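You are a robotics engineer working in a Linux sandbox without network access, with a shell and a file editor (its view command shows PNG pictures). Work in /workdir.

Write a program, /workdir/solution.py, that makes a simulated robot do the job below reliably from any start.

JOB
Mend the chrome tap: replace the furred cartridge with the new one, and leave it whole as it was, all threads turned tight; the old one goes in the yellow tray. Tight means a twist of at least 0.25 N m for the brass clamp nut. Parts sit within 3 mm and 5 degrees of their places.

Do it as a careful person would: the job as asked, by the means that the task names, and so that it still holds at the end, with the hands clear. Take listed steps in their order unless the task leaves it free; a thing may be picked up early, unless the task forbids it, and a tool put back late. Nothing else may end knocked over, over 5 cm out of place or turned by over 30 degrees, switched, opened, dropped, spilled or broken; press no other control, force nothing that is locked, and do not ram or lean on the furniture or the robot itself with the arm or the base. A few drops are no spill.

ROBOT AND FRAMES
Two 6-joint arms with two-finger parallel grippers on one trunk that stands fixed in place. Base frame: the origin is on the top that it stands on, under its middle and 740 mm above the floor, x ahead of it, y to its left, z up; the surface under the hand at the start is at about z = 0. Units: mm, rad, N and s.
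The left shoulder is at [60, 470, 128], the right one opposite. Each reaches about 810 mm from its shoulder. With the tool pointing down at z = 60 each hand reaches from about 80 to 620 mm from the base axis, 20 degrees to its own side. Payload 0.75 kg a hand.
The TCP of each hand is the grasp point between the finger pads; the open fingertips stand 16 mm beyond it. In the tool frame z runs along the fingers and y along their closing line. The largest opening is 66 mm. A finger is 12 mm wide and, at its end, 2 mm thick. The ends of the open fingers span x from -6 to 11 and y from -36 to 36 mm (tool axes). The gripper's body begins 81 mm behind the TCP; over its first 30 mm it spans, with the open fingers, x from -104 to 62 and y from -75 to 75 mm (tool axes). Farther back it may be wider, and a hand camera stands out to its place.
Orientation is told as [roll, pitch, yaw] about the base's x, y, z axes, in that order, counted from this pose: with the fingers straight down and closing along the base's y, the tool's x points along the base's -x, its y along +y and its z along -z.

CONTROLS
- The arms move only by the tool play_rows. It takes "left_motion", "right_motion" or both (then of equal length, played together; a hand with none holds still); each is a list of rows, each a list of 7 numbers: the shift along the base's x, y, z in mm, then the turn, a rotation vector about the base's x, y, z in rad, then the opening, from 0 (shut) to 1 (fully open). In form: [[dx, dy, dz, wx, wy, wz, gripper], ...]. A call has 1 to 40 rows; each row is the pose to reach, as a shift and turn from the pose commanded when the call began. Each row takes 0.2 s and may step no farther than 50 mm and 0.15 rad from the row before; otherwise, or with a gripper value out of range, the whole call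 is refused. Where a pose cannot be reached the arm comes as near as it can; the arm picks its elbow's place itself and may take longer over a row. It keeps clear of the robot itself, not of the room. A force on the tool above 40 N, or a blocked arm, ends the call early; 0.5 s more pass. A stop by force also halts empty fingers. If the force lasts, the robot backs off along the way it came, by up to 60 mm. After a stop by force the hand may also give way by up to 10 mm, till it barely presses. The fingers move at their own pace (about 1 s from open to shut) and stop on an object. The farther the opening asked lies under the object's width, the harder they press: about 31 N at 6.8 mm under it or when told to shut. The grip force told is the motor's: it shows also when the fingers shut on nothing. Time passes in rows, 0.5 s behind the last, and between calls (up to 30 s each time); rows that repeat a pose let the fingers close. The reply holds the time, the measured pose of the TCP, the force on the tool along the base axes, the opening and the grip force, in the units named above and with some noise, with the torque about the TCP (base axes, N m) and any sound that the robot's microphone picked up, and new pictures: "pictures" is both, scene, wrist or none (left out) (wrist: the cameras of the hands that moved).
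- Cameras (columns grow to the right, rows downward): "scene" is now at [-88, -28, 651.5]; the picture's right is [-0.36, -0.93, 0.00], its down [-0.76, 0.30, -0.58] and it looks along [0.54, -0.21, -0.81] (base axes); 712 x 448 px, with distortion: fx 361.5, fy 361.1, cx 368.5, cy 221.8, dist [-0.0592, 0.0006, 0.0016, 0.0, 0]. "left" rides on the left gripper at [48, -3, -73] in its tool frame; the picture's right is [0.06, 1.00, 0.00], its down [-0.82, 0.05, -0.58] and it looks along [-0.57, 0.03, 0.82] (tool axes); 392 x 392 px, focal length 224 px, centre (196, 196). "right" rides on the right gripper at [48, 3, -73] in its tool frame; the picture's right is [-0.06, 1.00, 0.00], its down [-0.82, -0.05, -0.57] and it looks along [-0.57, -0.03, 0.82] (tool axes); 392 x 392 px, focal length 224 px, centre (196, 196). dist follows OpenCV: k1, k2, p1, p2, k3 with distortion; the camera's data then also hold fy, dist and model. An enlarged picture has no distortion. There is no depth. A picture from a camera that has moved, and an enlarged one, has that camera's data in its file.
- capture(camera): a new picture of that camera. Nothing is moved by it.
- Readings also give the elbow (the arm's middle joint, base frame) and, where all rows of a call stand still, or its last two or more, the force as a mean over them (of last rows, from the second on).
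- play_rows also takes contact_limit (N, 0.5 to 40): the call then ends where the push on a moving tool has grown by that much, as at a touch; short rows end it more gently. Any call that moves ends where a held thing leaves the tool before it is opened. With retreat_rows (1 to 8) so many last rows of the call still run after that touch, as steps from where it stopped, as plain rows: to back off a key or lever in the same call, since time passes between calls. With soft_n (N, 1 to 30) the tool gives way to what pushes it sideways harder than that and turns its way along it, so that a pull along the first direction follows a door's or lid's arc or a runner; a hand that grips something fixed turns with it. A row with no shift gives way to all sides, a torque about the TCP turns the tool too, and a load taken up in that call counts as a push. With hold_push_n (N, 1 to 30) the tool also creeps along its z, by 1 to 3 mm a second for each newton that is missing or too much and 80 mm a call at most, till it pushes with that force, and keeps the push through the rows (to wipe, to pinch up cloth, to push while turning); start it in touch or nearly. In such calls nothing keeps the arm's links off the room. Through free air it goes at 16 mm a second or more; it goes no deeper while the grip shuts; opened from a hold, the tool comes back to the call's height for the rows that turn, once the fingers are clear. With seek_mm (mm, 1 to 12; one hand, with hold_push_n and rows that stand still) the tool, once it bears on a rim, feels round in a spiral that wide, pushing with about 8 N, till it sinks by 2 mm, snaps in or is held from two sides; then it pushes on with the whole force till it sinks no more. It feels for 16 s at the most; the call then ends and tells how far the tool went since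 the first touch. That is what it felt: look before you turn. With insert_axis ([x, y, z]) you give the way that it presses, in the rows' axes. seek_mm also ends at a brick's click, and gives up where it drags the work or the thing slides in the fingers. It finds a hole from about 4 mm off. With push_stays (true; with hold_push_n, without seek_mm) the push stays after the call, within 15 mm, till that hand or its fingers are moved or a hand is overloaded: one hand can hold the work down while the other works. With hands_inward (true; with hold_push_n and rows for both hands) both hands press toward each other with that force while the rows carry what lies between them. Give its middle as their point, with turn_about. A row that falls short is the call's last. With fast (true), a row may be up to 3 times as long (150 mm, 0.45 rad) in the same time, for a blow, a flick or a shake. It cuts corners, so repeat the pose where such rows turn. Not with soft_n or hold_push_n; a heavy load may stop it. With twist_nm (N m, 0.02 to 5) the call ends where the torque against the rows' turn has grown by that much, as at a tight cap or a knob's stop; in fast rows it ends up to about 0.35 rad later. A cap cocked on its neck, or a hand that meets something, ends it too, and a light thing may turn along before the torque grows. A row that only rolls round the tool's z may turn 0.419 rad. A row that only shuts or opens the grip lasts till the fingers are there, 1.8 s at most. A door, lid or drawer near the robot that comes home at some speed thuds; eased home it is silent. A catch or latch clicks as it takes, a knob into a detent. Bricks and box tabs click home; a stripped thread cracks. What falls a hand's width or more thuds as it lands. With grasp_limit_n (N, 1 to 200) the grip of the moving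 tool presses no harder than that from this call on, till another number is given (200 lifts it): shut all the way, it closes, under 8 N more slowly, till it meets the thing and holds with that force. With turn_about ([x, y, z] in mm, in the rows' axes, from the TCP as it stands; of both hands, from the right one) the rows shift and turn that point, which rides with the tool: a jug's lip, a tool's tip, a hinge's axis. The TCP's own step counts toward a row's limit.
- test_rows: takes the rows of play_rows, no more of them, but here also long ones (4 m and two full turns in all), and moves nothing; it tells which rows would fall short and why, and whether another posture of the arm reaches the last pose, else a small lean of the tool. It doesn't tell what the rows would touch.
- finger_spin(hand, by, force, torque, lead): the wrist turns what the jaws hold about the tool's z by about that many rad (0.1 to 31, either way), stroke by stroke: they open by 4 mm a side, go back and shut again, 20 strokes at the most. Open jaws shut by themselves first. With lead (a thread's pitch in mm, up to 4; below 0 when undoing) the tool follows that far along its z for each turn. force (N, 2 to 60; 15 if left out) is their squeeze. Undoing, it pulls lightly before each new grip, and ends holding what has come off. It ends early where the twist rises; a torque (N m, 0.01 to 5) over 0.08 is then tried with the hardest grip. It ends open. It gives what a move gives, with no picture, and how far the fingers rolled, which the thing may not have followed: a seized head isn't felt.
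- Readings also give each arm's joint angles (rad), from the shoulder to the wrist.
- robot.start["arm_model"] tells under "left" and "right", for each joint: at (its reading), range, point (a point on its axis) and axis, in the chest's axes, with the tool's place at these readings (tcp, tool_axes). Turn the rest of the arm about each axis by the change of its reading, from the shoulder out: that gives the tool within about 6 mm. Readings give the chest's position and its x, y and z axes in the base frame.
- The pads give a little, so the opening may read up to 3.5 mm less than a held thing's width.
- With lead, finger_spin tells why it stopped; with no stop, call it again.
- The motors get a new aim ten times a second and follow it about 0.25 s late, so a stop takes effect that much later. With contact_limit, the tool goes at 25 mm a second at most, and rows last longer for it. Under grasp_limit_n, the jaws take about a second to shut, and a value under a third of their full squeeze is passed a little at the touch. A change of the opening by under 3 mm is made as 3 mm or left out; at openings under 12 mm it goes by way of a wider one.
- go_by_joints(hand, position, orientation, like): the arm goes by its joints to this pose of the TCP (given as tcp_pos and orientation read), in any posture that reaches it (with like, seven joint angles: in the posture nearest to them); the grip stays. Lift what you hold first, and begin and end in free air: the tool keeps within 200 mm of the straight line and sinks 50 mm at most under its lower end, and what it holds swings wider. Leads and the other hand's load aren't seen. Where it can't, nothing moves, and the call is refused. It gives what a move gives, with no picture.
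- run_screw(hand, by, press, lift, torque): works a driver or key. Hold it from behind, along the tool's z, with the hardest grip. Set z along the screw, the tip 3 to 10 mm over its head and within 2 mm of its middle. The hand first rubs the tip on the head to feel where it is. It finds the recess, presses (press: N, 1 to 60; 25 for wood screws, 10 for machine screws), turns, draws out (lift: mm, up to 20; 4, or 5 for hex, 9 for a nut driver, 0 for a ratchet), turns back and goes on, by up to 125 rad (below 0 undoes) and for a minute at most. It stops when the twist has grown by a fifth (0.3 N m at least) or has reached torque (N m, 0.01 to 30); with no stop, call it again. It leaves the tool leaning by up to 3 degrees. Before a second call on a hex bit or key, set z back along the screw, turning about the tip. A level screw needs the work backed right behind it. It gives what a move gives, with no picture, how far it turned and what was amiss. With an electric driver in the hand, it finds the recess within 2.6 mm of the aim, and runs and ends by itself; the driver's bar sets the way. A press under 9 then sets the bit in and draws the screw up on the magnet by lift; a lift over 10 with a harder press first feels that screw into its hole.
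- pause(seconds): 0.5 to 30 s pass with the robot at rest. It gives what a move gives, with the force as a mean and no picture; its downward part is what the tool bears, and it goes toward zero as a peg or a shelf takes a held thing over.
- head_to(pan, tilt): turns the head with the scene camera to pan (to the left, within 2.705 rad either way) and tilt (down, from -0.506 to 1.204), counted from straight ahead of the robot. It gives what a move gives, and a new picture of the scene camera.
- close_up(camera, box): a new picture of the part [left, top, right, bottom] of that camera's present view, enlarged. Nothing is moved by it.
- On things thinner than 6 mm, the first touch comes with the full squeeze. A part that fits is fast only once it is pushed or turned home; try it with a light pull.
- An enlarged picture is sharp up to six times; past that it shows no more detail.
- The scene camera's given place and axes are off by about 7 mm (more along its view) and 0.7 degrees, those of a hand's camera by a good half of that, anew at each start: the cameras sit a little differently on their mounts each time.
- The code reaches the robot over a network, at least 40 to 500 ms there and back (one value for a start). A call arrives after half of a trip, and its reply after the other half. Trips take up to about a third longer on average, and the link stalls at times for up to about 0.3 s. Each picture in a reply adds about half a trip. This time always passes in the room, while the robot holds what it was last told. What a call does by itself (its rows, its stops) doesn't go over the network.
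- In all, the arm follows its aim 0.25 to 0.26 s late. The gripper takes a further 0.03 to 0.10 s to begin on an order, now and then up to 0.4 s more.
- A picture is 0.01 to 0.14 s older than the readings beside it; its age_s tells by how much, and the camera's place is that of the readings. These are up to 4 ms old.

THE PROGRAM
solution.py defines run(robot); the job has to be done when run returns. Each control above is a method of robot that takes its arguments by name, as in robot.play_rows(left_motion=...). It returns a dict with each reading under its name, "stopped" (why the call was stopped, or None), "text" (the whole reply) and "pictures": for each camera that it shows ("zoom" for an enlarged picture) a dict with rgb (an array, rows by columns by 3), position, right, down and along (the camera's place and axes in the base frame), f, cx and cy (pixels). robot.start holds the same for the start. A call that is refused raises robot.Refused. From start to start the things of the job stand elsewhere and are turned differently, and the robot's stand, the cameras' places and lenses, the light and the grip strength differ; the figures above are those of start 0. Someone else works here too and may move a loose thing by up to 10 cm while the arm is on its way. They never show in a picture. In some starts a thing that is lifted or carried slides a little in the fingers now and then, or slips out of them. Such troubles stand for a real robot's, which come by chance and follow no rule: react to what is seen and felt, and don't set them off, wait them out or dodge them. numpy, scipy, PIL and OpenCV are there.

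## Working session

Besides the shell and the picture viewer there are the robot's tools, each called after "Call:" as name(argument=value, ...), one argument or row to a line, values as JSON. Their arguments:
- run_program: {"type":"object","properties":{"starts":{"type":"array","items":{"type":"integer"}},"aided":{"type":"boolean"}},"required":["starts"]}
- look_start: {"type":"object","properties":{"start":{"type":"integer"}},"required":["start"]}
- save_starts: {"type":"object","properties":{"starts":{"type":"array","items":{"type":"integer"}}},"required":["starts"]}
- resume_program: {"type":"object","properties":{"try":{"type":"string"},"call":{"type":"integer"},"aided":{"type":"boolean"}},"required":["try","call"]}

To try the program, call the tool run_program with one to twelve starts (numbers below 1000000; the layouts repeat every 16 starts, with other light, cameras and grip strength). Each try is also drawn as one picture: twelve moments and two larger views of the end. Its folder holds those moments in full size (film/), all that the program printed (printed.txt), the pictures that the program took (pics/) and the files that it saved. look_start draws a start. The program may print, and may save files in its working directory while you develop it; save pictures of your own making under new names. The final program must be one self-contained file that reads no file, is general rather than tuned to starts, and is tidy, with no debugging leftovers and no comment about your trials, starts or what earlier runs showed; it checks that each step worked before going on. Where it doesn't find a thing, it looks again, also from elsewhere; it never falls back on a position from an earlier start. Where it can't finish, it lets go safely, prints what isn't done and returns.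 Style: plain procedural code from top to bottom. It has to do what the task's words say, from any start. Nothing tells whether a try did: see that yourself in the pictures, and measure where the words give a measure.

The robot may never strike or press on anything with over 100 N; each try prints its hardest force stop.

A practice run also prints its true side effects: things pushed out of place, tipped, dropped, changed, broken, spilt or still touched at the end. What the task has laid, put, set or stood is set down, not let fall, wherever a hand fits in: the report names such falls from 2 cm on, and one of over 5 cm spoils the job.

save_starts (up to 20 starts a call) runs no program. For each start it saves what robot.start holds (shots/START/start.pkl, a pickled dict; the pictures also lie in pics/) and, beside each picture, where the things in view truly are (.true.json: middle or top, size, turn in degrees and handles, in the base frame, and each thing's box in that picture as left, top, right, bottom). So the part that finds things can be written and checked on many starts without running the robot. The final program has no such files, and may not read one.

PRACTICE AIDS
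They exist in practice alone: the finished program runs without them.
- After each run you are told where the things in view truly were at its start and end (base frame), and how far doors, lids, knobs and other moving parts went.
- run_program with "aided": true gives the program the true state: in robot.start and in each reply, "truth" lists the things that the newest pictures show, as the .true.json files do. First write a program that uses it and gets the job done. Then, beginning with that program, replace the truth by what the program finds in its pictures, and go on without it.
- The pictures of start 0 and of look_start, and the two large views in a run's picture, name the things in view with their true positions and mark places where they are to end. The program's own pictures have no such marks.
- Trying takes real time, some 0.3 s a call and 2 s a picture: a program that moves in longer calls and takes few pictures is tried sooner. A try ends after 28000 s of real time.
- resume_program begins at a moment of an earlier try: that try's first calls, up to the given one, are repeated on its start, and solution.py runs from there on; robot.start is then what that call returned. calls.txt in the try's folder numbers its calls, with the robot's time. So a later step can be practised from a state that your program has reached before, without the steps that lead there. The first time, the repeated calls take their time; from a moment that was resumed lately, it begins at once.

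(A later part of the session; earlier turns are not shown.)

```bash
cd /workdir; sed -n 1,520p dev/final.py
```

```text
"""Mend the mixer tap: strip it, exchange the cartridge, and build it up again.

The left hand takes lever, shroud, nut and ring off and puts them back; the right hand exchanges the cartridges.
The arms' readings are several millimetres and degrees off, so each arm is first calibrated against the grain of the
granite slab under the tap. From then on places are told in the tap's frame: the origin is under the slab's middle,
x leads away from the robot, y to its left, and z is the base frame's. Poses are 4 x 4 matrices, lengths are in mm.
"""
import cv2
import numpy as np
from scipy.ndimage import map_coordinates
from scipy.optimize import least_squares
from scipy.spatial.transform import Rotation

# The workplace
MAT_Z, SLAB_Z, TRAY_Z = 9., 29., 39.
SLAB = np.array([65., 90.])  # half sizes of the slab
MAP = np.array([90., 115.])  # half sizes of the map that is made of it
RES = 2.                     # map pixels per mm
STEM_TOP = 158.
THREAD_START = 137.5         # height of the nut's top where its thread takes
PITCH = 1.5
TIGHT = .5                   # twist for the nut, N m; about .1 of it is the wrist's own friction

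# Each part is told from the middle of its top face.
#   arcs, flanks, dots, boxes: its edges; an arc is (radius, height, from, to), in degrees from the side that faces the
#       camera, a flank (radius, bottom, top), a box (half length, half width, height)
#   tint: its red and blue against its green, as logarithms, beyond the mat's
#   hold, slant, width: the height of the pads on it, the fingers' tilt, and what the gripper then reads
#   meets, guided, seat: the heights of its top where it first may touch the tap, where the tap guides it, and at home
#   slack: how far above its seat it may stay before it is pressed or turned home
PARTS = dict(
    lever=dict(arcs=[(22.2, 0, -60, 60), (24.25, -2, 0, 360)], dots=[-6.13, 6.13], radius=24, height=26, tint=(.16, .03),
               hold=-3, slant=10, width=46.7, meets=184, guided=174, seat=165, slack=5),
    shroud=dict(arcs=[(25.25, 0, 0, 360), (9.8, 0, 0, 360)], radius=25, height=38, tint=(.16, .03),
                hold=-14, slant=8, width=48.7, meets=171, guided=142, seat=139, slack=6),
    nut=dict(arcs=[(21.25, 0, 0, 360), (9.6, 0, 0, 360)], radius=21, height=27, tint=(.37, -.57),
             hold=-5, slant=8, width=40.3, meets=162, guided=139, seat=133, slack=7),
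    ring=dict(arcs=[(16.15, 0, 0, 360), (16.15, -9, -65, 65), (9.6, -1, -70, 70), (9.5, -8, 130, 230)],
              radius=16, height=9, tint=(1.1, -.17),
              hold=8, slant=5, width=30., meets=160, guided=147, seat=129, slack=3),
    cartridge=dict(arcs=[(12.5, -23.3, -100, 100), (12.5, -61, -70, 70), (9, -23.3, -70, 70), (9, -.7, -100, 100)],
                   flanks=[(12.5, -61, -23.3), (9, -23.3, -1)], radius=14, height=65.5, tint=(-.55, .65),
                   hold=-3, slant=28, width=16.5, meets=179, guided=168, seat=143.5, slack=9),
    stem=dict(arcs=[(12.5, -23.3, -90, 90), (9, -23.3, -70, 70), (9, -.7, -110, 110)], boxes=[(4.2, 4.2, 13.8)]),
    tray=dict(boxes=[(45, 55, 0), (40, 50, 0)], radius=48, height=30, tint=(.45, -1.)))

# The robot
DOWN = np.diag([-1., 1., -1.])                       # the tool's axes with the fingers straight down
TURNING = [0, 1, 3, 4, 5, 6]                         # the readings that belong to real joints
FRICTION = np.array([1.5, 12, 7, 4, 5, 3]) / 1000    # how far each joint trails its aim, rad
GIVE = np.array([5, 6.5, 6.5, 30, 19, 30]) / 1000    # how far each joint yields, rad per N m
STRAIGHTEST = .6                                     # the elbow is kept bent at least this far
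PADS = 4.                                            # the pads' middle along the tool's x
VIEW = [49, 0, 343, 294]                             # the useful part of a hand camera's picture

# Where the hands go
YAW = -35.                                           # of the left hand at the tap, degrees
BESIDE = (-30, 110)                                  # the left hand's way between tap and mat leads over here
PLACES = [(-95, 235), (0, 235), (-50, 150), (35, 145), (75, 230), (-135, 140)]  # for the parts taken off
AWAY = dict(left=np.array([-30., 40., 30.]), right=np.array([-25., -40., 20.]))  # the slope on which a hand leaves the tap
LOOKOUTS = [None, (-20, 190), (-130, 190)]           # the scene camera, then a hand's own over its side of the mat
STATIONS = dict(                                     # place, yaw and tilt of the tool for the calibration pictures
    left=[([-30, 90, 205], -70, 0), ([-10, 75, 200], -125, 0), ([-60, 40, 205], -25, 0), ([-70, 30, 205], 25, 0),
          ([-20, 30, 210], -50, 12), ([-50, 150, 200], -70, 15), ([-10, 150, 110], -90, 5), ([-90, 140, 100], -50, 10)],
    right=[([-60, -110, 200], 60, 0), ([-30, -115, 190], 120, 0), ([-110, -70, 205], 5, 0), ([-50, -120, 200], 65, 15),
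           ([-60, -150, 150], 70, 5), ([-120, -110, 140], 40, 0)])


class Trouble(Exception):
    """The job cannot go on."""


class Slipped(Trouble):
    """A part is not where it should be, and the step can be begun anew."""


# ---------------------------------------------------------------- poses

def pose(R, p):
    T = np.eye(4)
    T[:3, :3], T[:3, 3] = R, p
    return T


def inv(T):
    return pose(T[:3, :3].T, -T[:3, :3].T @ T[:3, 3])


def apply(T, points):
    return np.asarray(points, float) @ T[:3, :3].T + T[:3, 3]


def rotation(vector):
    return cv2.Rodrigues(np.asarray(vector, float))[0]


def small(v):
    """The pose given by a shift and a rotation vector."""
    return pose(Rotation.from_rotvec(v[3:]).as_matrix(), v[:3])


def gap(A, B):
    """The shift and rotation vector that lead from the pose B to the pose A."""
    return np.r_[A[:3, 3] - B[:3, 3], Rotation.from_matrix(A[:3, :3] @ B[:3, :3].T).as_rotvec()]


def moved(T, shift):
    return pose(T[:3, :3], T[:3, 3] + shift)


def at_height(T, z):
    return moved(T, [0, 0, z - T[2, 3]])


def turned(T, degrees):
    """T turned about its own z axis."""
    return T @ small([0, 0, 0, 0, 0, np.radians(degrees)])


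def heading(T):
    """The turn of a tool or part about the vertical, in degrees."""
    return np.degrees(np.arctan2(-T[0, 1], T[1, 1]))


def upright(xy, z, turn=0.):
    return pose(rotation([0, 0, np.radians(turn)]), [xy[0], xy[1], z])


def aimed(p, yaw, tilt=0.):
    """The tool pose at p, turned by yaw about the vertical, the fingers swung forward by tilt (degrees)."""
    return pose(rotation([0, 0, np.radians(yaw)]) @ rotation([0, -np.radians(tilt), 0]) @ DOWN, p)


def over(xy, z, yaw, tilt=0.):
    """The tool pose that has the middle of the pads over xy."""
    return aimed([xy[0], xy[1], z], yaw, tilt) @ pose(np.eye(3), [-PADS, 0, 0])


def holding(name, P, yaw, tilt=None):
    """The tool pose that grips the part standing at P."""
    return over(P[:2, 3], P[2, 3] + PARTS[name]['hold'], yaw, PARTS[name]['slant'] if tilt is None else tilt)


def rest_pose(hand):
    return aimed([-130, 230, 220], -45) if hand == 'left' else aimed([-130, -330, 230], 30)


# ---------------------------------------------------------------- cameras

def told_pose(pic):
    """The camera's pose in the base frame, as the robot tells it."""
    return pose(Rotation.from_matrix(np.array([pic['right'], pic['down'], pic['along']]).T).as_matrix(), pic['position'])


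def lens(pic):
    return np.array([[pic['f'], 0, pic['cx'] - .5], [0, pic.get('fy', pic['f']), pic['cy'] - .5], [0, 0, 1.]])


def project(K, T, points):
    c = apply(inv(T), points) @ K.T
    return c[..., :2] / np.maximum(c[..., 2:], 1e-6)


def project_distorted(pic, points):
    """The pixels of points in the camera's own frame, with the distortion of its lens."""
    distortion = np.array(pic.get('dist', np.zeros(5)), float)
    return cv2.projectPoints(np.reshape(points, (-1, 3)), np.zeros(3), np.zeros(3), lens(pic), distortion)[0][:, 0]


def box_round(job, points):
    """The box in the scene camera's view, of that view's shape, that holds these points."""
    pic = job['overview']
    px = project_distorted(pic, apply(inv(job['base'] @ told_pose(pic)), points))
    size = np.array(pic['rgb'].shape[1::-1], float)
    half = size / 2 * min(1, (np.ptp(px, axis=0) / size).max())
    middle = np.clip((px.min(0) + px.max(0)) / 2, half, size - half)
    return np.r_[middle - half, middle + half]


def plane_to_pixels(K, T, z):
    """The homography from the level plane at z to the picture of a camera at T."""
    W = inv(T)
    return K @ np.c_[W[:3, 0], W[:3, 1], W[:3, 2] * z + W[:3, 3]]


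def warp_points(H, xy):
    q = np.c_[xy, np.ones(len(xy))] @ H.T
    return q[:, :2] / q[:, 2:]


def top_view(img, H, half, res):
    """A picture redrawn on a plane: columns run along x, rows along y, both from -half."""
    A = np.array([[1 / res, 0, -half[0]], [0, 1 / res, -half[1]], [0, 0, 1]])
    size = tuple(int(2 * h * res) + 1 for h in half)
    return cv2.warpPerspective(img.astype(np.float32), H @ A, size, flags=cv2.INTER_LINEAR | cv2.WARP_INVERSE_MAP)


def sample(img, px):
    flat = px.reshape(-1, px.shape[-2], 2).astype(np.float32)
    return cv2.remap(img, flat[..., 0], flat[..., 1], cv2.INTER_LINEAR).reshape(px.shape[:-1] + img.shape[2:])


# ---------------------------------------------------------------- the slab as a landmark

def find_slab(pic):
    """The slab's middle and turn in the base frame, told from the teal mat that it stands on; None if that is not seen."""
    res, middle, half = .5, np.array([330., 0.]), np.array([330., 480.])
    x, y = np.meshgrid(*[np.arange(-h, h + 1e-6, 1 / res) + m for h, m in zip(half, middle)])
    px = project_distorted(pic, apply(inv(told_pose(pic)), np.stack([x, y, np.full_like(x, MAT_Z)], -1)))
    top = cv2.GaussianBlur(sample(pic['rgb'].astype(np.float32), px.reshape(x.shape + (2,))), (0, 0), 1)
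    green = np.log((top[..., 1] + 3) / (top[..., 0] + 3))
    green = (green - np.median(green[top[..., 1] > 30])) * (top[..., 1] > .8 * top[..., 2]) * (top[..., 1] > 15)
    for share in (.7, .6, .8, .5):
        teal = (green > share * cv2.blur(green, (120, 70)).max()).astype(np.uint8)
        teal = cv2.morphologyEx(teal, cv2.MORPH_OPEN, np.ones((3, 3), np.uint8))
        for contour in cv2.findContours(teal, cv2.RETR_EXTERNAL, cv2.CHAIN_APPROX_NONE)[0]:
            centre, size, angle = cv2.minAreaRect(contour)
            if abs(max(size) / res - 588) < 30 and abs(min(size) / res - 318) < 25:
                turn = np.radians((angle + 45) % 90 - 45)
                return np.array(centre) / res - half + middle + rotation([0, 0, turn])[:2, :2] @ [40, 0], turn
    return None


def square_up(img, H):
    """H shifted, turned and scaled till the slab's side edges and far edge lie where they belong, and what is left over."""
    probes = [((x, SLAB[1] * side), (0, side), 9) for x in (-18, 0, 18) for side in (-1, 1)]
    probes += [((SLAB[0], y), (1, 0), 6) for y in (-50, 50)]
    for reach in (22, 5, 3):
        top = top_view(img, H, MAP, RES)
        core = top[int((MAP[1] - 60) * RES):int((MAP[1] + 60) * RES), int((MAP[0] - 35) * RES):int((MAP[0] + 35) * RES)]
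        teal = top[..., 1] - np.median(core[..., 1] / (core[..., 0] + 1)) * top[..., 0]
        across = np.arange(-reach - 4, reach + 4.01, .25)
        rows, gaps = [], []
        for middle, normal, half in probes:
            middle, normal = np.array(middle, float), np.array(normal, float)
            along = np.linspace(-half, half, 25)[:, None] * [-normal[1], normal[0]]
            px = (middle + across[:, None, None] * normal + along + MAP) * RES
            profile = map_coordinates(teal, [px[..., 1], px[..., 0]], order=1, mode='nearest').mean(1)
            step = np.convolve(profile, np.r_[np.ones(8), -np.ones(8)], 'same')
            step[:16] = step[-16:] = 0
            i = int(np.argmax(step))
            low, high = profile[i - 10:i - 5].mean(), profile[i + 5:i + 10].mean()
            gaps.append(across[i + 5] - .125 - .25 * np.clip((profile[i - 5:i + 5] - low) / (high - low + 1e-6), 0, 1).sum())
            rows.append([normal[0], normal[1], middle @ normal, normal[1] * middle[0] - normal[0] * middle[1]])
        fit = least_squares(lambda v: np.array(rows) @ v - gaps, np.zeros(4), loss='soft_l1', f_scale=.5)
        x, y, a, b = fit.x
        H = H @ np.array([[1 + a, -b, x], [b, 1 + a, y], [0, 0, 1]])
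    return H, fit.fun


def grain(gray, res):
    root = np.sqrt(np.maximum(gray, 0) + 4)
    return cv2.GaussianBlur(root, (0, 0), .7 * res) - cv2.GaussianBlur(root, (0, 0), 4 * res)


def make_map(img, H):
    """The slab's grain from above, and the spots on it that are matched."""
    fine = grain(top_view(img.mean(2), H, MAP, RES), RES)
    spots = np.array([(x, y) for x in np.arange(-56, 57, 7.) for y in np.arange(-80, 81, 7.27)])
    return dict(rgb=img, H=H, fine=fine, coarse=fine[::2, ::2].copy(), spots=np.round(spots))


def match(slab, gray, K, T, res, size, reach, least):
    """Spots of the map and where the picture shows them on the slab's plane, if the camera is at T."""
    H, known = plane_to_pixels(K, T, SLAB_Z), slab['fine' if res == RES else 'coarse']
    scale = np.linalg.norm(T[:3, 3] - [0, 0, SLAB_Z]) / K[0, 0] * res
    if scale < .8:
        gray = cv2.GaussianBlur(gray, (0, 0), .45 / scale)
    shown = grain(top_view(gray, H, MAP + reach, res), res)
    h, r = int(size * res), int(reach * res)
    spots, seen = [], []
    for xy in slab['spots'][::1 if reach < 8 else 2]:
        if (np.abs(xy) + size > SLAB).any():
            continue
        u, v = ((xy + MAP) * res).astype(int)
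        patch = known[v - h:v + h + 1, u - h:u + h + 1]
        score = cv2.matchTemplate(shown[v - h:v + h + 2 * r + 1, u - h:u + h + 2 * r + 1], patch, cv2.TM_CCOEFF_NORMED)
        _, best, _, (i, j) = cv2.minMaxLoc(score)
        if best < least or not (0 < i < 2 * r and 0 < j < 2 * r):
            continue
        beside = (score[j, i - 1], score[j, i + 1]), (score[j - 1, i], score[j + 1, i])
        between = [.5 * (a - b) / (a + b - 2 * best - 1e-9) for a, b in beside]
        spots.append(xy)
        seen.append(xy + (np.array([i, j]) + between - r) / res)
    return np.array(spots).reshape(-1, 2), np.array(seen).reshape(-1, 2), H


def locate(slab, pic, guess, wide=True):
    """A camera's true pose T from the slab's grain, its uncertainty in degrees and the matches; None if too few."""
    gray, K, T = pic['rgb'].astype(np.float32).mean(2), lens(pic), guess
    rounds = [(1, 11, 45, .5, 3.), (1, 9, 10, .6, 1.2), (2, 7, 3, .75, .6), (2, 7, 2, .8, .4)]
    for res, size, reach, least, tolerance in rounds[0 if wide else 1:]:
        spots, seen, H = match(slab, gray, K, T, res, size, reach, least)
        if len(spots) < 6:
            return None
        _, agree = cv2.estimateAffine2D(spots, seen, ransacReprojThreshold=tolerance, maxIters=3000)
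        if agree is None or agree.sum() < 6:
            return None
        agree = agree.ravel() > 0 if reach > 2 else np.ones(len(agree), bool)
        spots, px = spots[agree], warp_points(H, seen[agree])
        points, mm = np.c_[spots, np.full(len(spots), SLAB_Z)], np.linalg.norm(T[:3, 3] - [0, 0, SLAB_Z]) / K[0, 0]
        prior = np.repeat([.01, 2.], 3) * tolerance / 3
        fit = least_squares(lambda v: np.r_[(project(K, T @ small(v), points) - px).ravel() * mm, v * prior], np.zeros(6),
                            loss='soft_l1', f_scale=tolerance / 4, x_scale=[100] * 3 + [1] * 3)
        T = T @ small(fit.x)
    misses = fit.fun[:-6].reshape(-1, 2)
    good = np.hypot(*misses.T) < .45
    if good.sum() < 12:
        return None
    covariance = np.linalg.inv(fit.jac.T @ fit.jac) * np.mean(misses[good] ** 2) * 4
    return dict(T=T, K=K, spots=spots[good], px=px[good], mm=mm, sigma=np.degrees(np.sqrt(np.trace(covariance[3:, 3:]))))


def true_shape(views):
    """The stretch, shear and keystone of the map that make all views of it agree."""
    def bend(v):
        return np.array([[1 + v[0], v[1], 0], [0, 1, 0], [v[2] / 100, v[3] / 100, 1]])

    def gaps(v):
        out = [v[:4] * 5]
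        for view, change in zip(views, v[4:].reshape(-1, 6)):
            points = np.c_[warp_points(bend(v), view['spots']), np.full(len(view['spots']), SLAB_Z)]
            out.append((project(view['K'], view['T'] @ small(change), points) - view['px']).ravel() * view['mm'])
        return np.concatenate(out)
    return bend(least_squares(gaps, np.zeros(4 + 6 * len(views)), x_scale='jac').x)


# ---------------------------------------------------------------- outlines and colours
# An outline is an array whose rows hold a point of an edge and the edge's direction there.

def line(a, b, n=12):
    a, b = np.array(a, float), np.array(b, float)
    return np.c_[a + np.linspace(.08, .92, n)[:, None] * (b - a), np.tile((b - a) / np.linalg.norm(b - a), (n, 1))]


def circle(r, z, start=0, end=360, n=60):
    a = np.radians(np.linspace(start, end, n, endpoint=False))
    return np.c_[r * np.cos(a), r * np.sin(a), np.full(n, z), -np.sin(a), np.cos(a), np.zeros(n)]


def finger_outline(width):
    """The edges of the fingertips at this opening, in the tool's frame."""
    edges = []
    for side in (-1, 1):
        mirror = np.array([1, side, 1.])
        front, back = np.array([4.8, width / 2, 16]), np.array([-4.8, width / 2 - .1, 16])
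        ends = (front, back), (front + [0, 2, 0], front + [3.52, 8.41, -16]), (back, back + [-6.19, 1.67, -16])
        edges += [line(a * mirror, b * mirror) for a, b in ends]
    return np.vstack(edges) + [4.05, 0, -.8, 0, 0, 0]


def outline_of(part, P, eye):
    """The edges that a part at the pose P shows to an eye."""
    x, y, _ = apply(inv(P), eye)
    facing = [circle(r, z, a, b, int(np.clip(r * (b - a) / 100, 16, 70))) for r, z, a, b in part.get('arcs', [])]
    for r, low, high in part.get('flanks', []):
        a = np.arccos(r / max(r, np.hypot(x, y)))
        for foot in r * np.array([[np.cos(a), -np.sin(a)], [np.cos(a), np.sin(a)]]):
            facing.append(line(np.r_[foot, low], np.r_[foot, high], int((high - low) / 2)))
    fixed = [circle(3, 0, n=20) + [0, offset, 0, 0, 0, 0] for offset in part.get('dots', [])]
    for a, b, z in part.get('boxes', []):
        corners = [(a, b, z), (-a, b, z), (-a, -b, z), (a, -b, z)]
        fixed += [line(corners[i - 1], corners[i]) for i in range(4)]
    groups = (turned(P, np.degrees(np.arctan2(y, x))), facing), (P, fixed)
    return np.vstack([np.c_[apply(Q, edge[:, :3]), edge[:, 3:] @ Q[:3, :3].T] for Q, edges in groups for edge in edges])


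def drawn(K, T, outline):
    """The pixels of an outline and their normals, for a camera at T."""
    px = project(K, T, outline[..., :3])
    along = project(K, T, outline[..., :3] + .05 * outline[..., 3:]) - px
    return px, along[..., ::-1] * [1, -1] / (np.linalg.norm(along, axis=-1, keepdims=True) + 1e-12)


def slopes(pic, blur):
    root = cv2.GaussianBlur(np.sqrt(pic['rgb'].astype(np.float32) + 4), (0, 0), blur)
    return cv2.Sobel(root, cv2.CV_32F, 1, 0, scale=.125 * blur), cv2.Sobel(root, cv2.CV_32F, 0, 1, scale=.125 * blur)


def edge_strength(slope, px, normal):
    """How strongly the colour changes at these pixels across, and not along, the expected edge; 1 is a clear edge."""
    gx, gy = sample(slope[0], px), sample(slope[1], px)
    nx, ny = normal[..., :1], normal[..., 1:]
    return 4 * np.maximum(np.linalg.norm(gx * nx + gy * ny, axis=-1) - np.linalg.norm(gy * nx - gx * ny, axis=-1), 0)


def fit_outline(views, spread, tries=(), reaches=(8, 5, 3, 2)):
    """The numbers v that lay outlines on the pictures' edges, and the share of the outlines that was seen.

    Each view is a picture and a function of v that gives pixels and normals. The best of the tries is refined;
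    spread tells how far from zero each number is expected.
    """
    spread, v = np.array(spread, float), np.zeros(len(spread))
    if len(tries):
        coarse = [(slopes(pic, 2.), draw) for pic, draw in views]
        scores = [np.mean([np.minimum(edge_strength(slope, *draw(t)), 1).mean() for slope, draw in coarse]) for t in tries]
        v = np.array(tries[int(np.argmax(scores))], float)
    fine = [(slopes(pic, 1.2), draw) for pic, draw in views]
    for reach in reaches:
        across, marks = np.arange(-reach, reach + .01, .25), []
        for slope, draw in fine:
            px, normal = draw(v)
            strength = edge_strength(slope, px[:, None] + across[:, None] * normal[:, None], normal[:, None])
            i = np.argmax(strength * (1 - .5 * (across / reach) ** 2), 1)
            weight = np.clip(strength[np.arange(len(i)), i] / .4, 0, 1) * (np.abs(across[i]) < reach)
            marks.append((draw, px + across[i, None] * normal, normal, weight))

        def gaps(u):
            return np.concatenate([((draw(u * spread)[0] - at) * n).sum(1) * w for draw, at, n, w in marks] + [.3 * u])
        fit = least_squares(gaps, v / spread, loss='cauchy', f_scale=max(.6, reach / 4), diff_step=1e-4, x_scale=1.)
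        v = fit.x * spread
    weight = np.concatenate([mark[3] for mark in marks])
    return v, np.mean((np.abs(fit.fun[:len(weight)]) < 1.2 * weight) & (weight > .4))


def grid(reach, step):
    axes = [np.arange(-np.ceil(r / step), np.ceil(r / step) + 1) * step for r in reach]
    return np.stack(np.meshgrid(*axes), -1).reshape(-1, len(reach))


def scan(pic, slope, outline, shifts):
    """How well an outline lies on the picture's edges at each of these shifts."""
    scores = []
    for some in np.array_split(shifts, len(shifts) // 2000 + 1):
        px, normal = drawn(lens(pic), pic['T'], outline + np.c_[some, 0 * some][:, None])
        scores.append(np.minimum(edge_strength(slope, px, normal), 1).mean(1))
    return np.concatenate(scores)


def fit_part(pic, part, guess, reach, freedom=(0, 0, 0), turns=(0,)):
    """The pose of a part near the guess, and the share of its outline that was seen.

    It is sought within reach along its own axes and at each of the turns (degrees);
    freedom tells how far it may then lean and turn (rad).
    """
    K, eye = lens(pic), pic['T'][:3, 3]
    scale = K[0, 0] / np.linalg.norm(guess[:3, 3] - eye)
    wide = np.array(reach) * (np.array(reach) > 1)
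    step = max(2.5 / scale, (np.prod(2 * wide[wide > 0]) * len(turns) / 20000) ** (1 / (wide > 0).sum()))
    shifts, slope = grid(wide, step) @ guess[:3, :3].T, slopes(pic, .8 * step * scale)
    scores = np.array([scan(pic, slope, outline_of(part, turned(guess, turn), eye), shifts) for turn in turns])
    i, j = np.unravel_index(np.argmax(scores), scores.shape)

    def placed(v):
        return turned(moved(guess, shifts[j]) @ small(np.r_[v[:5], 0]), turns[i] + np.degrees(v[5]))
    spread = np.maximum(np.r_[np.minimum(reach, 5), freedom], [1e-3] * 3 + [1e-5] * 3)
    v, seen = fit_outline([(pic, lambda v: drawn(K, pic['T'], outline_of(part, placed(v), eye)))], spread, reaches=(4, 3, 2))
    return placed(v), seen


def colours_at(pic, P, points):
    return sample(cv2.blur(pic['rgb'].astype(np.float32), (5, 5)), project(lens(pic), pic['T'], apply(P, points)))


def colour_match(pic, name):
    """Places on and round the mat, and how well a patch of the part's colour and size shows at each."""
    part, middle, half = PARTS[name], np.array([-40., 0.]), np.array([230., 380.])
    z = MAT_Z + (25 if name == 'cartridge' else part['height'])
    top = top_view(pic['rgb'], plane_to_pixels(lens(pic), moved(pic['T'], np.r_[-middle, 0]), z), half, .5)
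    colour, shown = np.log((top[..., ::2] + 8) / (top[..., 1:2] + 8)), top.max(2) > 0
    y, x = np.mgrid[:len(top), :top.shape[1]] * 2 - half[::-1, None, None]
    on_mat = colour[shown & (np.abs(x) < 150) & (np.abs(y) < 280)]
    mat = np.median(on_mat[on_mat[:, 0] <= np.median(on_mat[:, 0])], 0) if len(on_mat) else 0
    unlike = (colour - mat - part['tint']) / np.maximum(np.linalg.norm(part['tint']), [0, .45])
    like = shown * np.clip(1.3 - 1.7 * np.linalg.norm(unlike, axis=2), 0, 1)
    r = np.hypot(*np.mgrid[-32:33, -32:33]) * 2 - part['radius']
    inside, outside = r < 0, (r > 5) & (r < 15)
    score = cv2.filter2D(like.astype(np.float32), -1, inside / inside.sum() - outside / outside.sum())
    return np.stack([x, y], -1) + middle, score


def colour_spots(pic, name):
    """The places where the part may be, by its colour, the likeliest first."""
    places, score = colour_match(pic, name)
    spots = []
    while len(spots) < 4 and score.max() > .15:
        spots.append(places[np.unravel_index(np.argmax(score), score.shape)])
        score[np.linalg.norm(places - spots[-1], axis=2) < 1.6 * PARTS[name]['radius']] = 0
    return spots


# ---------------------------------------------------------------- the arms and their errors
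# All that is known is kept in the dict job: the newest readings (now), the sounds heard, the base frame's pose in the
# tap's frame (base), the slab's map, the tap's axis, the places of the loose parts, and a dict for each arm.

def act(job, control, **arguments):
    reply = getattr(job['robot'], control)(**arguments)
    if 'left_tcp_pos' in reply:
        job['now'] = reply
    job['heard'] += ' '.join(text for text in reply['text'].split('\n') if text.startswith('heard'))
    return reply


def picture(job, camera, box=None):
    if box is None:
        return act(job, 'capture', camera=camera)['pictures'][camera]
    return act(job, 'close_up', camera=camera, box=[int(round(b)) for b in box])['pictures']['zoom']


def read_pose(job, hand):
    """The tool's pose in the base frame, as the robot tells it."""
    now = job['now']
    return pose(Rotation.from_euler('xyz', now[hand + '_orientation']).as_matrix() @ DOWN, now[hand + '_tcp_pos'])


def opening(job, hand):
    return job['now'][hand + '_gripper_width']


def new_arm(job, hand):
    """An arm's geometry and state: mount is its camera's pose on the tool, axis the tool's z as last commanded."""
    start = job['now']
    model, chest = start['arm_model'][hand], np.array(start['chest position'], float)
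    at, points, axes, limits = (np.array(model[key], float)[TURNING] for key in ('at', 'point', 'axis', 'range'))
    return dict(at=at, points=points + chest, axes=axes / np.linalg.norm(axes, axis=1, keepdims=True), range=limits,
                home=pose(Rotation.from_matrix(np.array(model['tool_axes']).T).as_matrix(), np.array(model['tcp']) + chest),
                mount=inv(read_pose(job, hand)) @ told_pose(start['pictures'][hand]),
                errors=np.zeros(24), trim=np.eye(4), views=[], grip=1., axis=DOWN[:, 2], load=None)
```

```bash
cd /workdir; sed -n 520,1000p dev/final.py
```

```text
def chain(arm, q):
    """The tool's pose in the base frame and the Jacobian, for a faultless arm at the joint angles q."""
    T, axes, points = np.eye(4), [], []
    for angle, axis, point in zip(q - arm['at'], arm['axes'], arm['points']):
        axes.append(T[:3, :3] @ axis)
        points.append(apply(T, point))
        R = rotation(axis * angle)
        T = T @ pose(R, point - R @ point)
    T = T @ arm['home']
    return T, np.r_[np.cross(axes, T[:3, 3] - points).T, np.transpose(axes)]


def joints(job, hand):
    """The joint readings, made to agree with the finer reading of the tool's pose."""
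    q, weight = np.array(job['now'][hand + '_joint angles'], float)[TURNING], np.repeat([1., 200.], 3)
    T, J = chain(job[hand], q)
    J = J * weight[:, None]
    return q + np.linalg.solve(J.T @ J + 3000 * np.eye(6), J.T @ (gap(read_pose(job, hand), T) * weight))


def bent_tool(job, arm, q, errors):
    """The tool in the tap's frame, given the joints' offsets and sag and the errors of foot and flange."""
    T, J = chain(arm, q)
    load = -(J[:3] + np.cross(J[3:].T, -110 * T[:3, 2]).T)[2] / 500
    bent = chain(arm, q + errors[:6] + errors[6:12] * load)[0]
    return small(errors[12:18]) @ job['base'] @ bent @ small(np.r_[errors[18:21], 0, 0, 0])


def tool_at(job, hand, q):
    return job[hand]['trim'] @ bent_tool(job, job[hand], q, job[hand]['errors'])


def tool(job, hand):
    """The tool's true pose."""
    return tool_at(job, hand, joints(job, hand))


def calibrate(job, hand):
    """Fit the arm's errors, and its camera's turn about the fingertips, to the pictures of the slab."""
    arm, tips = job[hand], pose(np.eye(3), [0, 0, 16])
    spread = np.r_[[.05] * 6, .001, .03, .05, .03, .03, .001, 8, 8, 8, .006, .006, .02, .3, .3, .7, .007, .007, .007]

    def camera(errors):
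        return tips @ small(np.r_[0, 0, 0, errors[21:]]) @ inv(tips) @ arm['finger_mount']

    def gaps(u):
        misses = [gap(bent_tool(job, arm, view['q'], u * spread) @ camera(u * spread), view['T']) / max(1, view['sigma'] / .15)
                  for view in arm['views']]
        return np.r_[np.ravel(misses / np.repeat([.4, .0017], 3)), u]
    errors = spread * least_squares(gaps, arm['errors'] / spread, loss='soft_l1', f_scale=2., max_nfev=12).x
    arm.update(errors=errors, trim=np.eye(4), mount=camera(errors))


def joints_for(job, hand, goal, q=None):
    """Joint angles that bring the true tool to the goal, and what is left over in mm; far out the tool leans."""
    arm, weight = job[hand], np.repeat([1., 45.], 3)
    q = joints(job, hand) if q is None else q
    for _ in range(30):
        miss, J = gap(goal, tool_at(job, hand, q)) * weight, chain(arm, q)[1] * weight[:, None]
        step = np.linalg.solve(J.T @ J + 2 * np.eye(6), J.T @ miss)
        if q[2] + step[2] < STRAIGHTEST:
            others, bend = J * (np.arange(6) != 2), STRAIGHTEST - q[2]
            step = np.linalg.solve(others.T @ others + 2 * np.eye(6), others.T @ (miss - J[:, 2] * bend))
            step[2] = bend
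        q = np.clip(q + step / max(1, np.abs(step).max() / .4), *arm['range'].T)
        if np.abs(step).max() < 1e-4:
            break
    return q, np.linalg.norm(miss)


def lag(job, hand, q):
    """How far friction holds each joint behind its aim, as the motors' torques tell."""
    T, J = chain(job[hand], q)
    at_wrist = J[:3] + np.cross(J[3:].T, -199.7 * T[:3, 2]).T
    return -GIVE * (at_wrist.T @ job['now'][hand + '_contact_force'] / 1000 + J[3:].T @ job['now'][hand + '_wrist_torque'])


def bearing(job, hand, xy):
    """The direction from the hand's shoulder to a place, in degrees."""
    x, y = np.array(xy) - apply(job['base'], job[hand]['points'][0])[:2]
    return np.degrees(np.arctan2(y, x))


# ---------------------------------------------------------------- moves

def play(job, hand, rows, fingers=None, **options):
    arm = job[hand]
    if fingers is not None:
        arm['grip'] = float(fingers)
    reply = act(job, 'play_rows', **{hand + '_motion': [[float(x) for x in row] + [arm['grip']] for row in rows]}, **options)
    reset = 'the measured one' in reply['text']
    arm['axis'] = read_pose(job, hand)[:3, 2] if reset else rotation(rows[-1][3:]) @ arm['axis']
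    return reply


def grip(job, hand, fingers):
    """Set the fingers, from 0 (shut) to 1 (open), and give the width that they come to."""
    if fingers:
        job[hand]['load'] = None
    play(job, hand, [np.zeros(6)], fingers)
    return opening(job, hand)


def ramp(change, pace):
    n = max(1, int(np.ceil(max(np.linalg.norm(change[:3]) / min(pace, 30), np.linalg.norm(change[3:]) / min(.095, pace / 180)))))
    return [change * (i + 1) / n for i in range(n)]


def rows_to(job, hand, goal, pace):
    """Rows that take the true tool straight to the goal, each joint's aim leading by what its friction takes."""
    arm, start, q = job[hand], tool(job, hand), joints(job, hand)
    behind = np.clip(lag(job, hand, q), -FRICTION, FRICTION)
    rows, moving, stirred = [np.zeros(6)], np.zeros(6), np.zeros(6)
    for step in ramp(gap(goal, start), pace):
        on_way, last = pose(rotation(step[3:]) @ start[:3, :3], start[:3, 3] + step[:3]), q
        q, short = joints_for(job, hand, on_way, last)
        if short > 15:
            raise Trouble('the %s hand cannot reach %s' % (hand, on_way[:3, 3].round()))
        moving = np.clip(moving + (q - last) / .04, -1, 1)
        stirred = np.maximum(stirred, np.abs(moving))
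        row, excess = gap(chain(arm, q + FRICTION * moving - stirred * behind)[0], read_pose(job, hand)), np.inf
        while excess > 1:
            stride = row - rows[-1]
            excess = max(np.linalg.norm(stride[:3]) / 48, np.linalg.norm(stride[3:]) / .135, 1)
            rows.append(rows[-1] + stride / excess)
    return rows[1:]


def row_for(job, hand, change):
    """The row that moves the true tool by a small shift and turn."""
    arm, here = job[hand], tool(job, hand)
    q = joints_for(job, hand, pose(rotation(change[3:]) @ here[:3, :3], here[:3, 3] + change[:3]))[0]
    return gap(chain(arm, q)[0], chain(arm, joints(job, hand))[0])


def go(job, hand, goal, pace=25., fingers=None):
    """Move the tool to the goal, at about pace mm a row; a move that a lost load cuts short is left at that."""
    for _ in range(3):
        reply = play(job, hand, rows_to(job, hand, goal, pace), fingers)
        if np.linalg.norm(gap(goal, tool(job, hand))[:3]) < 30 or 'left the tool' in reply['text']:
            return
        if 'force' in (reply['stopped'] or ''):
            break
    raise Trouble('the %s hand does not get to %s' % (hand, goal[:3, 3].round()))


def settle(job, hand, goal, within=1.5):
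    """Correct the tool's pose till it is at the goal."""
    for _ in range(4):
        miss = gap(goal, tool(job, hand))
        if np.linalg.norm(miss[:2]) < within and abs(miss[2]) < 1.7 * within and np.linalg.norm(miss[3:]) < .025:
            return
        go(job, hand, goal)


def approach(job, hand, goal, leg=14.):
    """Go straight up or down to the goal in short legs, righting the course after each."""
    for _ in range(3 + int(abs(tool(job, hand)[2, 3] - goal[2, 3]) / leg)):
        rest = tool(job, hand)[2, 3] - goal[2, 3]
        if abs(rest) < 4:
            return
        go(job, hand, moved(goal, [0, 0, rest * (1 - 1 / np.ceil(abs(rest) / leg))]), 7)


def creep(job, hand, goal, step=2.5):
    """Go straight up or down to the goal in small steps, righting the course at each; false if something is in the way."""
    way, least, idle = np.sign(gap(goal, tool(job, hand))[2]), np.inf, 0
    while True:
        miss = gap(goal, tool(job, hand))
        rest, resisted = way * miss[2], -way * job['now'][hand + '_contact_force'][2] > 8.5 + way
        least, idle = (rest, 0) if rest < least - 1 else (least, idle + 1)
        if rest < (4 if resisted else 1) or idle > (1 if resisted else 7):
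            return rest < 4
        stride = min(step, rest + 1.5) * np.clip(1.8 - 2 * np.hypot(*miss[:2]) / step, .4, 1)
        change = np.r_[.7 * np.clip(miss[:2], -3, 3), way * stride, np.clip(.4 * miss[3:], -.02, .02)]
        play(job, hand, [row_for(job, hand, change)])


def push_down(job, hand, force, rows=10, **options):
    down = row_for(job, hand, np.array([0, 0, -10., 0, 0, 0]))[:3]
    play(job, hand, [np.zeros(6)] * rows, hold_push_n=force, insert_axis=(down / np.linalg.norm(down)).tolist(), **options)


def roll(job, angle, pitch=0., pace=.4, **options):
    """Roll the left hand anticlockwise about its own axis, or the held part's, along a thread; gives why it stopped."""
    up, n = -job['left']['axis'], int(np.ceil(abs(angle) / pace))
    if job['left']['grip'] == 0:
        options['turn_about'] = (PADS * read_pose(job, 'left')[:3, 0]).tolist()
    rows = [np.r_[up * pitch / (2 * np.pi), up] * angle * (i + 1) / n for i in range(max(n, 1))]
    return play(job, 'left', rows, **options)['stopped'] or ''


def wind_to(job, angle):
    """Roll the open left hand till its last joint reads angle; a wobble on the way shows where that joint's axis lies."""
    arm, whole = job['left'], angle - joints(job, 'left')[5]
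    legs = int(np.ceil(abs(whole) / 3.2))
    for _ in range(legs):
        before = read_pose(job, 'left')[:3, 2]
        roll(job, whole / legs)
        wobble = read_pose(job, 'left')[:3, 2] - before
        if np.linalg.norm(wobble) > .025 and abs(whole) > 1.5:
            R = rotation(-arm['axis'] * whole / legs)
            axis = arm['axis'] + R @ np.linalg.pinv(R - np.eye(3), 1e-3) @ wobble
            arm['axis'] = axis / np.linalg.norm(axis)


def let_go(job, hand):
    """Open the hand and raise it; fingers that are shut on nothing rise first."""
    if opening(job, hand) > 5:
        grip(job, hand, 1)
    approach(job, hand, at_height(tool(job, hand), max(190, tool(job, hand)[2, 3])), 25)
    if job[hand]['grip'] < 1:
        grip(job, hand, 1)
    if hand == 'left' and abs(joints(job, hand)[5] - .4) > 1.5:
        wind_to(job, .4)


def come_near_tap(job):
    go(job, 'left', moved(over(job['axis'], 190, YAW), AWAY['left']), 30, 1.)


def leave_tap(job, hand):
    go(job, hand, moved(tool(job, hand), AWAY[hand]), 12)


def withdraw(job, hand):
    """Take the hand up and away to its place of rest."""
    here = tool(job, hand)
    if np.linalg.norm(gap(rest_pose(hand), here)[:3]) < 30:
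        return
    if here[2, 3] < 185:
        approach(job, hand, at_height(here, 190), 25 if np.hypot(*here[:2, 3]) < 90 else 200)
    if np.hypot(*here[:2, 3]) < 40:
        leave_tap(job, hand)
    go(job, hand, rest_pose(hand), 30)


# ---------------------------------------------------------------- getting ready

def map_slab(job):
    """Find the tap with the scene camera, set the tap's frame by it, and make a map of its slab."""
    for pan, tilt in ((0, .95), (0, .8), (.3, .95), (-.3, .95)):
        job['overview'] = act(job, 'head_to', pan=pan, tilt=tilt)['pictures']['scene']
        found = find_slab(job['overview'])
        if found is None:
            continue
        job['base'] = inv(upright(found[0], 0, np.degrees(found[1])))
        near = picture(job, 'scene', box_round(job, [(x, y, SLAB_Z) for x in (-88, 88) for y in (-113, 113)]))
        H, misfit = square_up(near['rgb'], plane_to_pixels(lens(near), job['base'] @ told_pose(near), SLAB_Z))
        if np.abs(misfit).max() < 2:
            job['slab'] = make_map(near['rgb'], H)
            return
    raise Trouble('the tap was not found')


def find_fingers(job, hand):
    """Learn where the hand's camera sits from the fingertips in its pictures."""
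    arm, side = job[hand], 1 if hand == 'left' else -1
    tries = [(x, y, z, 0, 0, 0) for x in np.arange(-12, 12.1, .75) for y in np.arange(-12, 12.1, .75) for z in range(-12, 13, 3)]
    for x, yaw in ((-100, -60), (-150, -10), (-60, -90)):
        go(job, hand, aimed([x, 200 * side, 200], yaw * side), 40)
        views = []
        for fingers in (.35, 1.):
            play(job, hand, [np.zeros(6)] * 2, fingers)
            pic = picture(job, hand, [88, 68, 304, 284])
            outline = finger_outline(opening(job, hand))
            views.append((pic, lambda v, K=lens(pic), outline=outline: drawn(K, arm['mount'] @ small(v), outline)))
        v, seen = fit_outline(views, [5, 5, 5, .004, .004, .007], tries)
        if seen > .7:
            arm['finger_mount'] = arm['mount'] = arm['mount'] @ small(v)
            return
    raise Trouble('the %s camera does not make out its fingers' % hand)


def survey(job, hand):
    """Take pictures of the slab from several sides, and note the camera's true pose and the joint angles for each."""
    arm = job[hand]
    for station in STATIONS[hand]:
        if joints_for(job, hand, aimed(*station))[1] > 1:
            continue
        go(job, hand, aimed(*station), 35)
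        act(job, 'pause', seconds=.5)
        pic, q = picture(job, hand, VIEW), joints(job, hand)
        view = locate(job['slab'], pic, tool_at(job, hand, q) @ arm['mount'])
        if view is not None:
            arm['views'].append(dict(view, q=q, pic=pic))
            if len(arm['views']) < 3:
                calibrate(job, hand)
    if len(arm['views']) < 4:
        raise Trouble('the %s camera does not make out the slab' % hand)


def refine_map(job, hand):
    """Take the scene camera's errors out of the map, by the hand camera's views of the slab."""
    views = job[hand]['views']
    for _ in range(2):
        rgb, H = job['slab']['rgb'], job['slab']['H']
        job['slab'] = make_map(rgb, square_up(rgb, H @ np.linalg.inv(true_shape(views)))[0])
        for view in views:
            view.update(locate(job['slab'], view['pic'], view['T'], False) or {})


def get_ready(job):
    """Find the tap and calibrate both arms."""
    for hand in ('left', 'right'):
        job[hand] = new_arm(job, hand)
    for hand, side in (('left', 1), ('right', -1)):
        go(job, hand, aimed([210, 320 * side, 280], -45 * side), 30)
    map_slab(job)
    for hand in ('left', 'right'):
        find_fingers(job, hand)
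        survey(job, hand)
        if hand == 'left':
            refine_map(job, hand)
        calibrate(job, hand)
        go(job, hand, rest_pose(hand), 30)


# ---------------------------------------------------------------- looking for parts

def look(job, hand, box=VIEW):
    """A picture of the hand's camera with its true pose T, which is checked against the slab where that shows."""
    act(job, 'pause', seconds=.5)
    arm, pic = job[hand], picture(job, hand, box)
    reckoned = bent_tool(job, arm, joints(job, hand), arm['errors'])
    view = locate(job['slab'], pic, tool(job, hand) @ arm['mount'], False) if box is VIEW else None
    if view is not None and view['sigma'] < (.7 if np.hypot(*reckoned[:2, 3]) < 40 else .3):
        arm['trim'] = small(gap(view['T'] @ inv(reckoned @ arm['mount']), np.eye(4)))
    pic['T'] = tool(job, hand) @ arm['mount']
    return pic


def look_round(job, hand, lookout):
    """A wide picture of the mat: the hand camera's from over the lookout, or the scene camera's if there is none."""
    withdraw(job, hand)
    if lookout is not None:
        side = 1 if hand == 'left' else -1
        go(job, hand, over((lookout[0], lookout[1] * side), 215, -45 * side), 30)
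        return look(job, hand, None)
    withdraw(job, 'right' if hand == 'left' else 'left')
    pic = picture(job, 'scene', box_round(job, [(x, y, z) for x in (-240, 140) for y in (-340, 340) for z in (0, 60)]))
    pic['T'] = job['base'] @ told_pose(pic)
    return pic


def see_on_tap(job, name, rise, most=np.inf):
    """The pose of a part on the tap, sought up to rise above its seat; None if none of three sides shows it under most."""
    seat = PARTS[name]['seat']
    guess, reach = upright(job['axis'], seat + .4 * rise), (.7, .7, .6 * rise) if rise else (3, 3, 0)
    for yaw in (YAW, YAW - 25, YAW + 25):
        go(job, 'left', over(job['axis'], 190, yaw), 20, 1.)
        P, seen = fit_part(look(job, 'left'), PARTS[name], guess, reach, (0, 0, .1 * (name == 'lever')))
        if seen > .6 and P[2, 3] < seat + most:
            return P
    return None


def see_stem(job):
    """The pose of the cartridge in the tap, its y axis along the dark bar on its neck; None if it is not made out."""
    wide, guess = look(job, 'left'), upright(job['axis'], 146)
    middle = project(lens(wide), wide['T'], guess[:3, 3]) * (VIEW[2] - VIEW[0]) / len(wide['rgb']) + VIEW[:2]
    pic = look(job, 'left', np.r_[middle - 65, middle + 65])
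    P, seen = fit_part(pic, PARTS['stem'], guess, (4, 4, 3), (.01, .01, .05), range(0, 90, 6))
    eye = apply(inv(P), pic['T'][:3, 3])
    along_y, along_x = colours_at(pic, P, [(0, 6.3 * np.sign(eye[1]), 0), (6.3 * np.sign(eye[0]), 0, 0)]).sum(1)
    return turned(P, 90 * (along_x < along_y)) if seen > .65 else None


def see_on_mat(job, hand, name, xy, reach):
    """The pose of a part that stands on the mat within reach of xy; None if outline and colour do not show it."""
    pic, part = look(job, hand), PARTS[name]
    P, seen = fit_part(pic, part, upright(xy, MAT_Z + part['height']), (reach, reach, 0))
    if name == 'lever':
        P, seen = fit_part(pic, part, P, (2, 2, 0), (0, 0, .1), range(0, 180, 10))
        red = colours_at(pic, P, [(0, y, 0) for y in part['dots']])[:, 0]
        P = turned(P, 180 * (red[0] > red[1]))
    places, score = colour_match(pic, name)
    tinted = score[np.linalg.norm(places - P[:2, 3], axis=2) < 20].max(initial=0) > .1
    expected = np.linalg.norm(P[:2, 3] - xy) < 2
    return P if seen > (.9 if not tinted else .45 if expected else .65) else None


def inspect(job, hand, name, xy):
    """Look at a place on the mat from above; the part's pose if it is there."""
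    above = holding(name, upright(xy, MAT_Z + PARTS[name]['height']), YAW if hand == 'left' else bearing(job, hand, xy))
    if joints_for(job, hand, at_height(above, 130))[1] > 5:
        return None
    here = tool(job, hand)
    if here[2, 3] < 110:
        go(job, hand, at_height(here, 130), 25)
    if here[2, 3] > 150 or abs(xy[1]) < 100:
        go(job, hand, at_height(above, 170 if abs(xy[1]) > 100 else 200), 30, 1.)
    go(job, hand, at_height(above, 125 if abs(xy[1]) > 70 else 190), 25, 1.)
    return see_on_mat(job, hand, name, xy, 30)


def find(job, hand, name):
    """The pose of a loose part: where it last was, or else where a wide picture shows its colour."""
    P = inspect(job, hand, name, job['places'][name][:2, 3]) if name in job['places'] else None
    others = [Q[:2, 3] for other, Q in job['places'].items() if other != name]
    for lookout in LOOKOUTS:
        if P is not None:
            break
        for xy in colour_spots(look_round(job, hand, lookout), name):
            if P is None and all(np.linalg.norm(xy - other) > 25 for other in others):
                P = inspect(job, hand, name, xy)
    if P is None:
        raise Trouble('the %s was not found' % name)
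    job['places'][name] = P
    return P


def find_tray(job):
    """The pose of the yellow tray's rim, and the picture that shows it."""
    for lookout in LOOKOUTS:
        pic = look_round(job, 'right', lookout)
        fits = [fit_part(pic, PARTS['tray'], upright(xy, TRAY_Z), (35, 35, 0), (0, 0, .05), range(-90, 90, 6))
                for xy in colour_spots(pic, 'tray')[:2]]
        P, seen = max(fits, key=lambda fit: fit[1], default=(None, 0))
        if seen > .5:
            return P, pic
    raise Trouble('the yellow tray was not found')


# ---------------------------------------------------------------- holding parts

def obstacles(job, name):
    """Points on the tops of the tap, its slab, the leaflet behind the mat, and the other parts that lie about."""
    edges = [circle(25, 165), line((0, 10, 106), (-170, 10, 106)), line((0, -10, 106), (-170, -10, 106))]
    edges += [line((-75, y, 33), (75, y, 33), 20) for y in (-98, 98)]
    edges += [line((134 + .7 * z, -200, z), (134 + .7 * z, 200, z), 30) for z in (20, 70, 120)]
    points = [edge[:, :3] for edge in edges]
    for other, P in job['places'].items():
        if other != name:
            points.append(apply(P, circle(PARTS[other]['radius'], 0)[:, :3]))
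        if other == 'lever':
            points += [apply(P, line((-28, y, 0), (-95, y, 0))[:, :3]) for y in (-7, 7)]
    return np.vstack(points)


def clear_yaw(job, hand, name, P):
    """A yaw, as near the usual one as may be, at which the open hand gets down round the part at P."""
    usual = bearing(job, hand, P[:2, 3]) if hand == 'right' else YAW + heading(P) * (name == 'lever')
    points, levels, half = obstacles(job, name), [-81, -60, 15], min(33, PARTS[name]['width'] / 2 + 10)

    def merit(change):
        goal = holding(name, P, usual + change)
        x, y, z = apply(inv(goal), points).T
        room = np.max([z - 15, np.abs(y) - np.interp(z, levels, [75, half + 41, half + 2]),
                       x - np.interp(z, levels, [62, 40, 9]), np.interp(z, levels, [-104, -30, -1]) - x], 0)
        return min(room.min(), 7) - abs(change) / 100 - joints_for(job, hand, goal)[1]
    return usual + max((0, -15, 15, 55, 70, 85) if name == 'lever' else range(-90, 91, 15), key=merit)


def take_hold(job, hand, name, P):
    """Shut the fingers on the part that stands at P, and note its pose in them (held); true if they have it."""
    arm, width = job[hand], grip(job, hand, 0)
    T = tool(job, hand)
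    arm['load'], arm['held'] = name, inv(T) @ upright(P[:2, 3], P[2, 3], heading(P if name == 'lever' else T))
    arm['held'][1, 3] = 0
    job['places'].pop(name, None)
    return abs(width - PARTS[name]['width']) < 3


def part_at(job, hand):
    return tool(job, hand) @ job[hand]['held']


def carrying(job, hand, P):
    """The tool pose that has the held part at P."""
    return P @ inv(job[hand]['held'])


def check_hold(job, hand):
    name = job[hand]['load']
    if 'left the tool' in job['now']['text'] or opening(job, hand) < PARTS[name]['width'] - 6:
        job['places'][name] = part_at(job, hand)
        raise Slipped('the %s slipped out of the fingers' % name)
```

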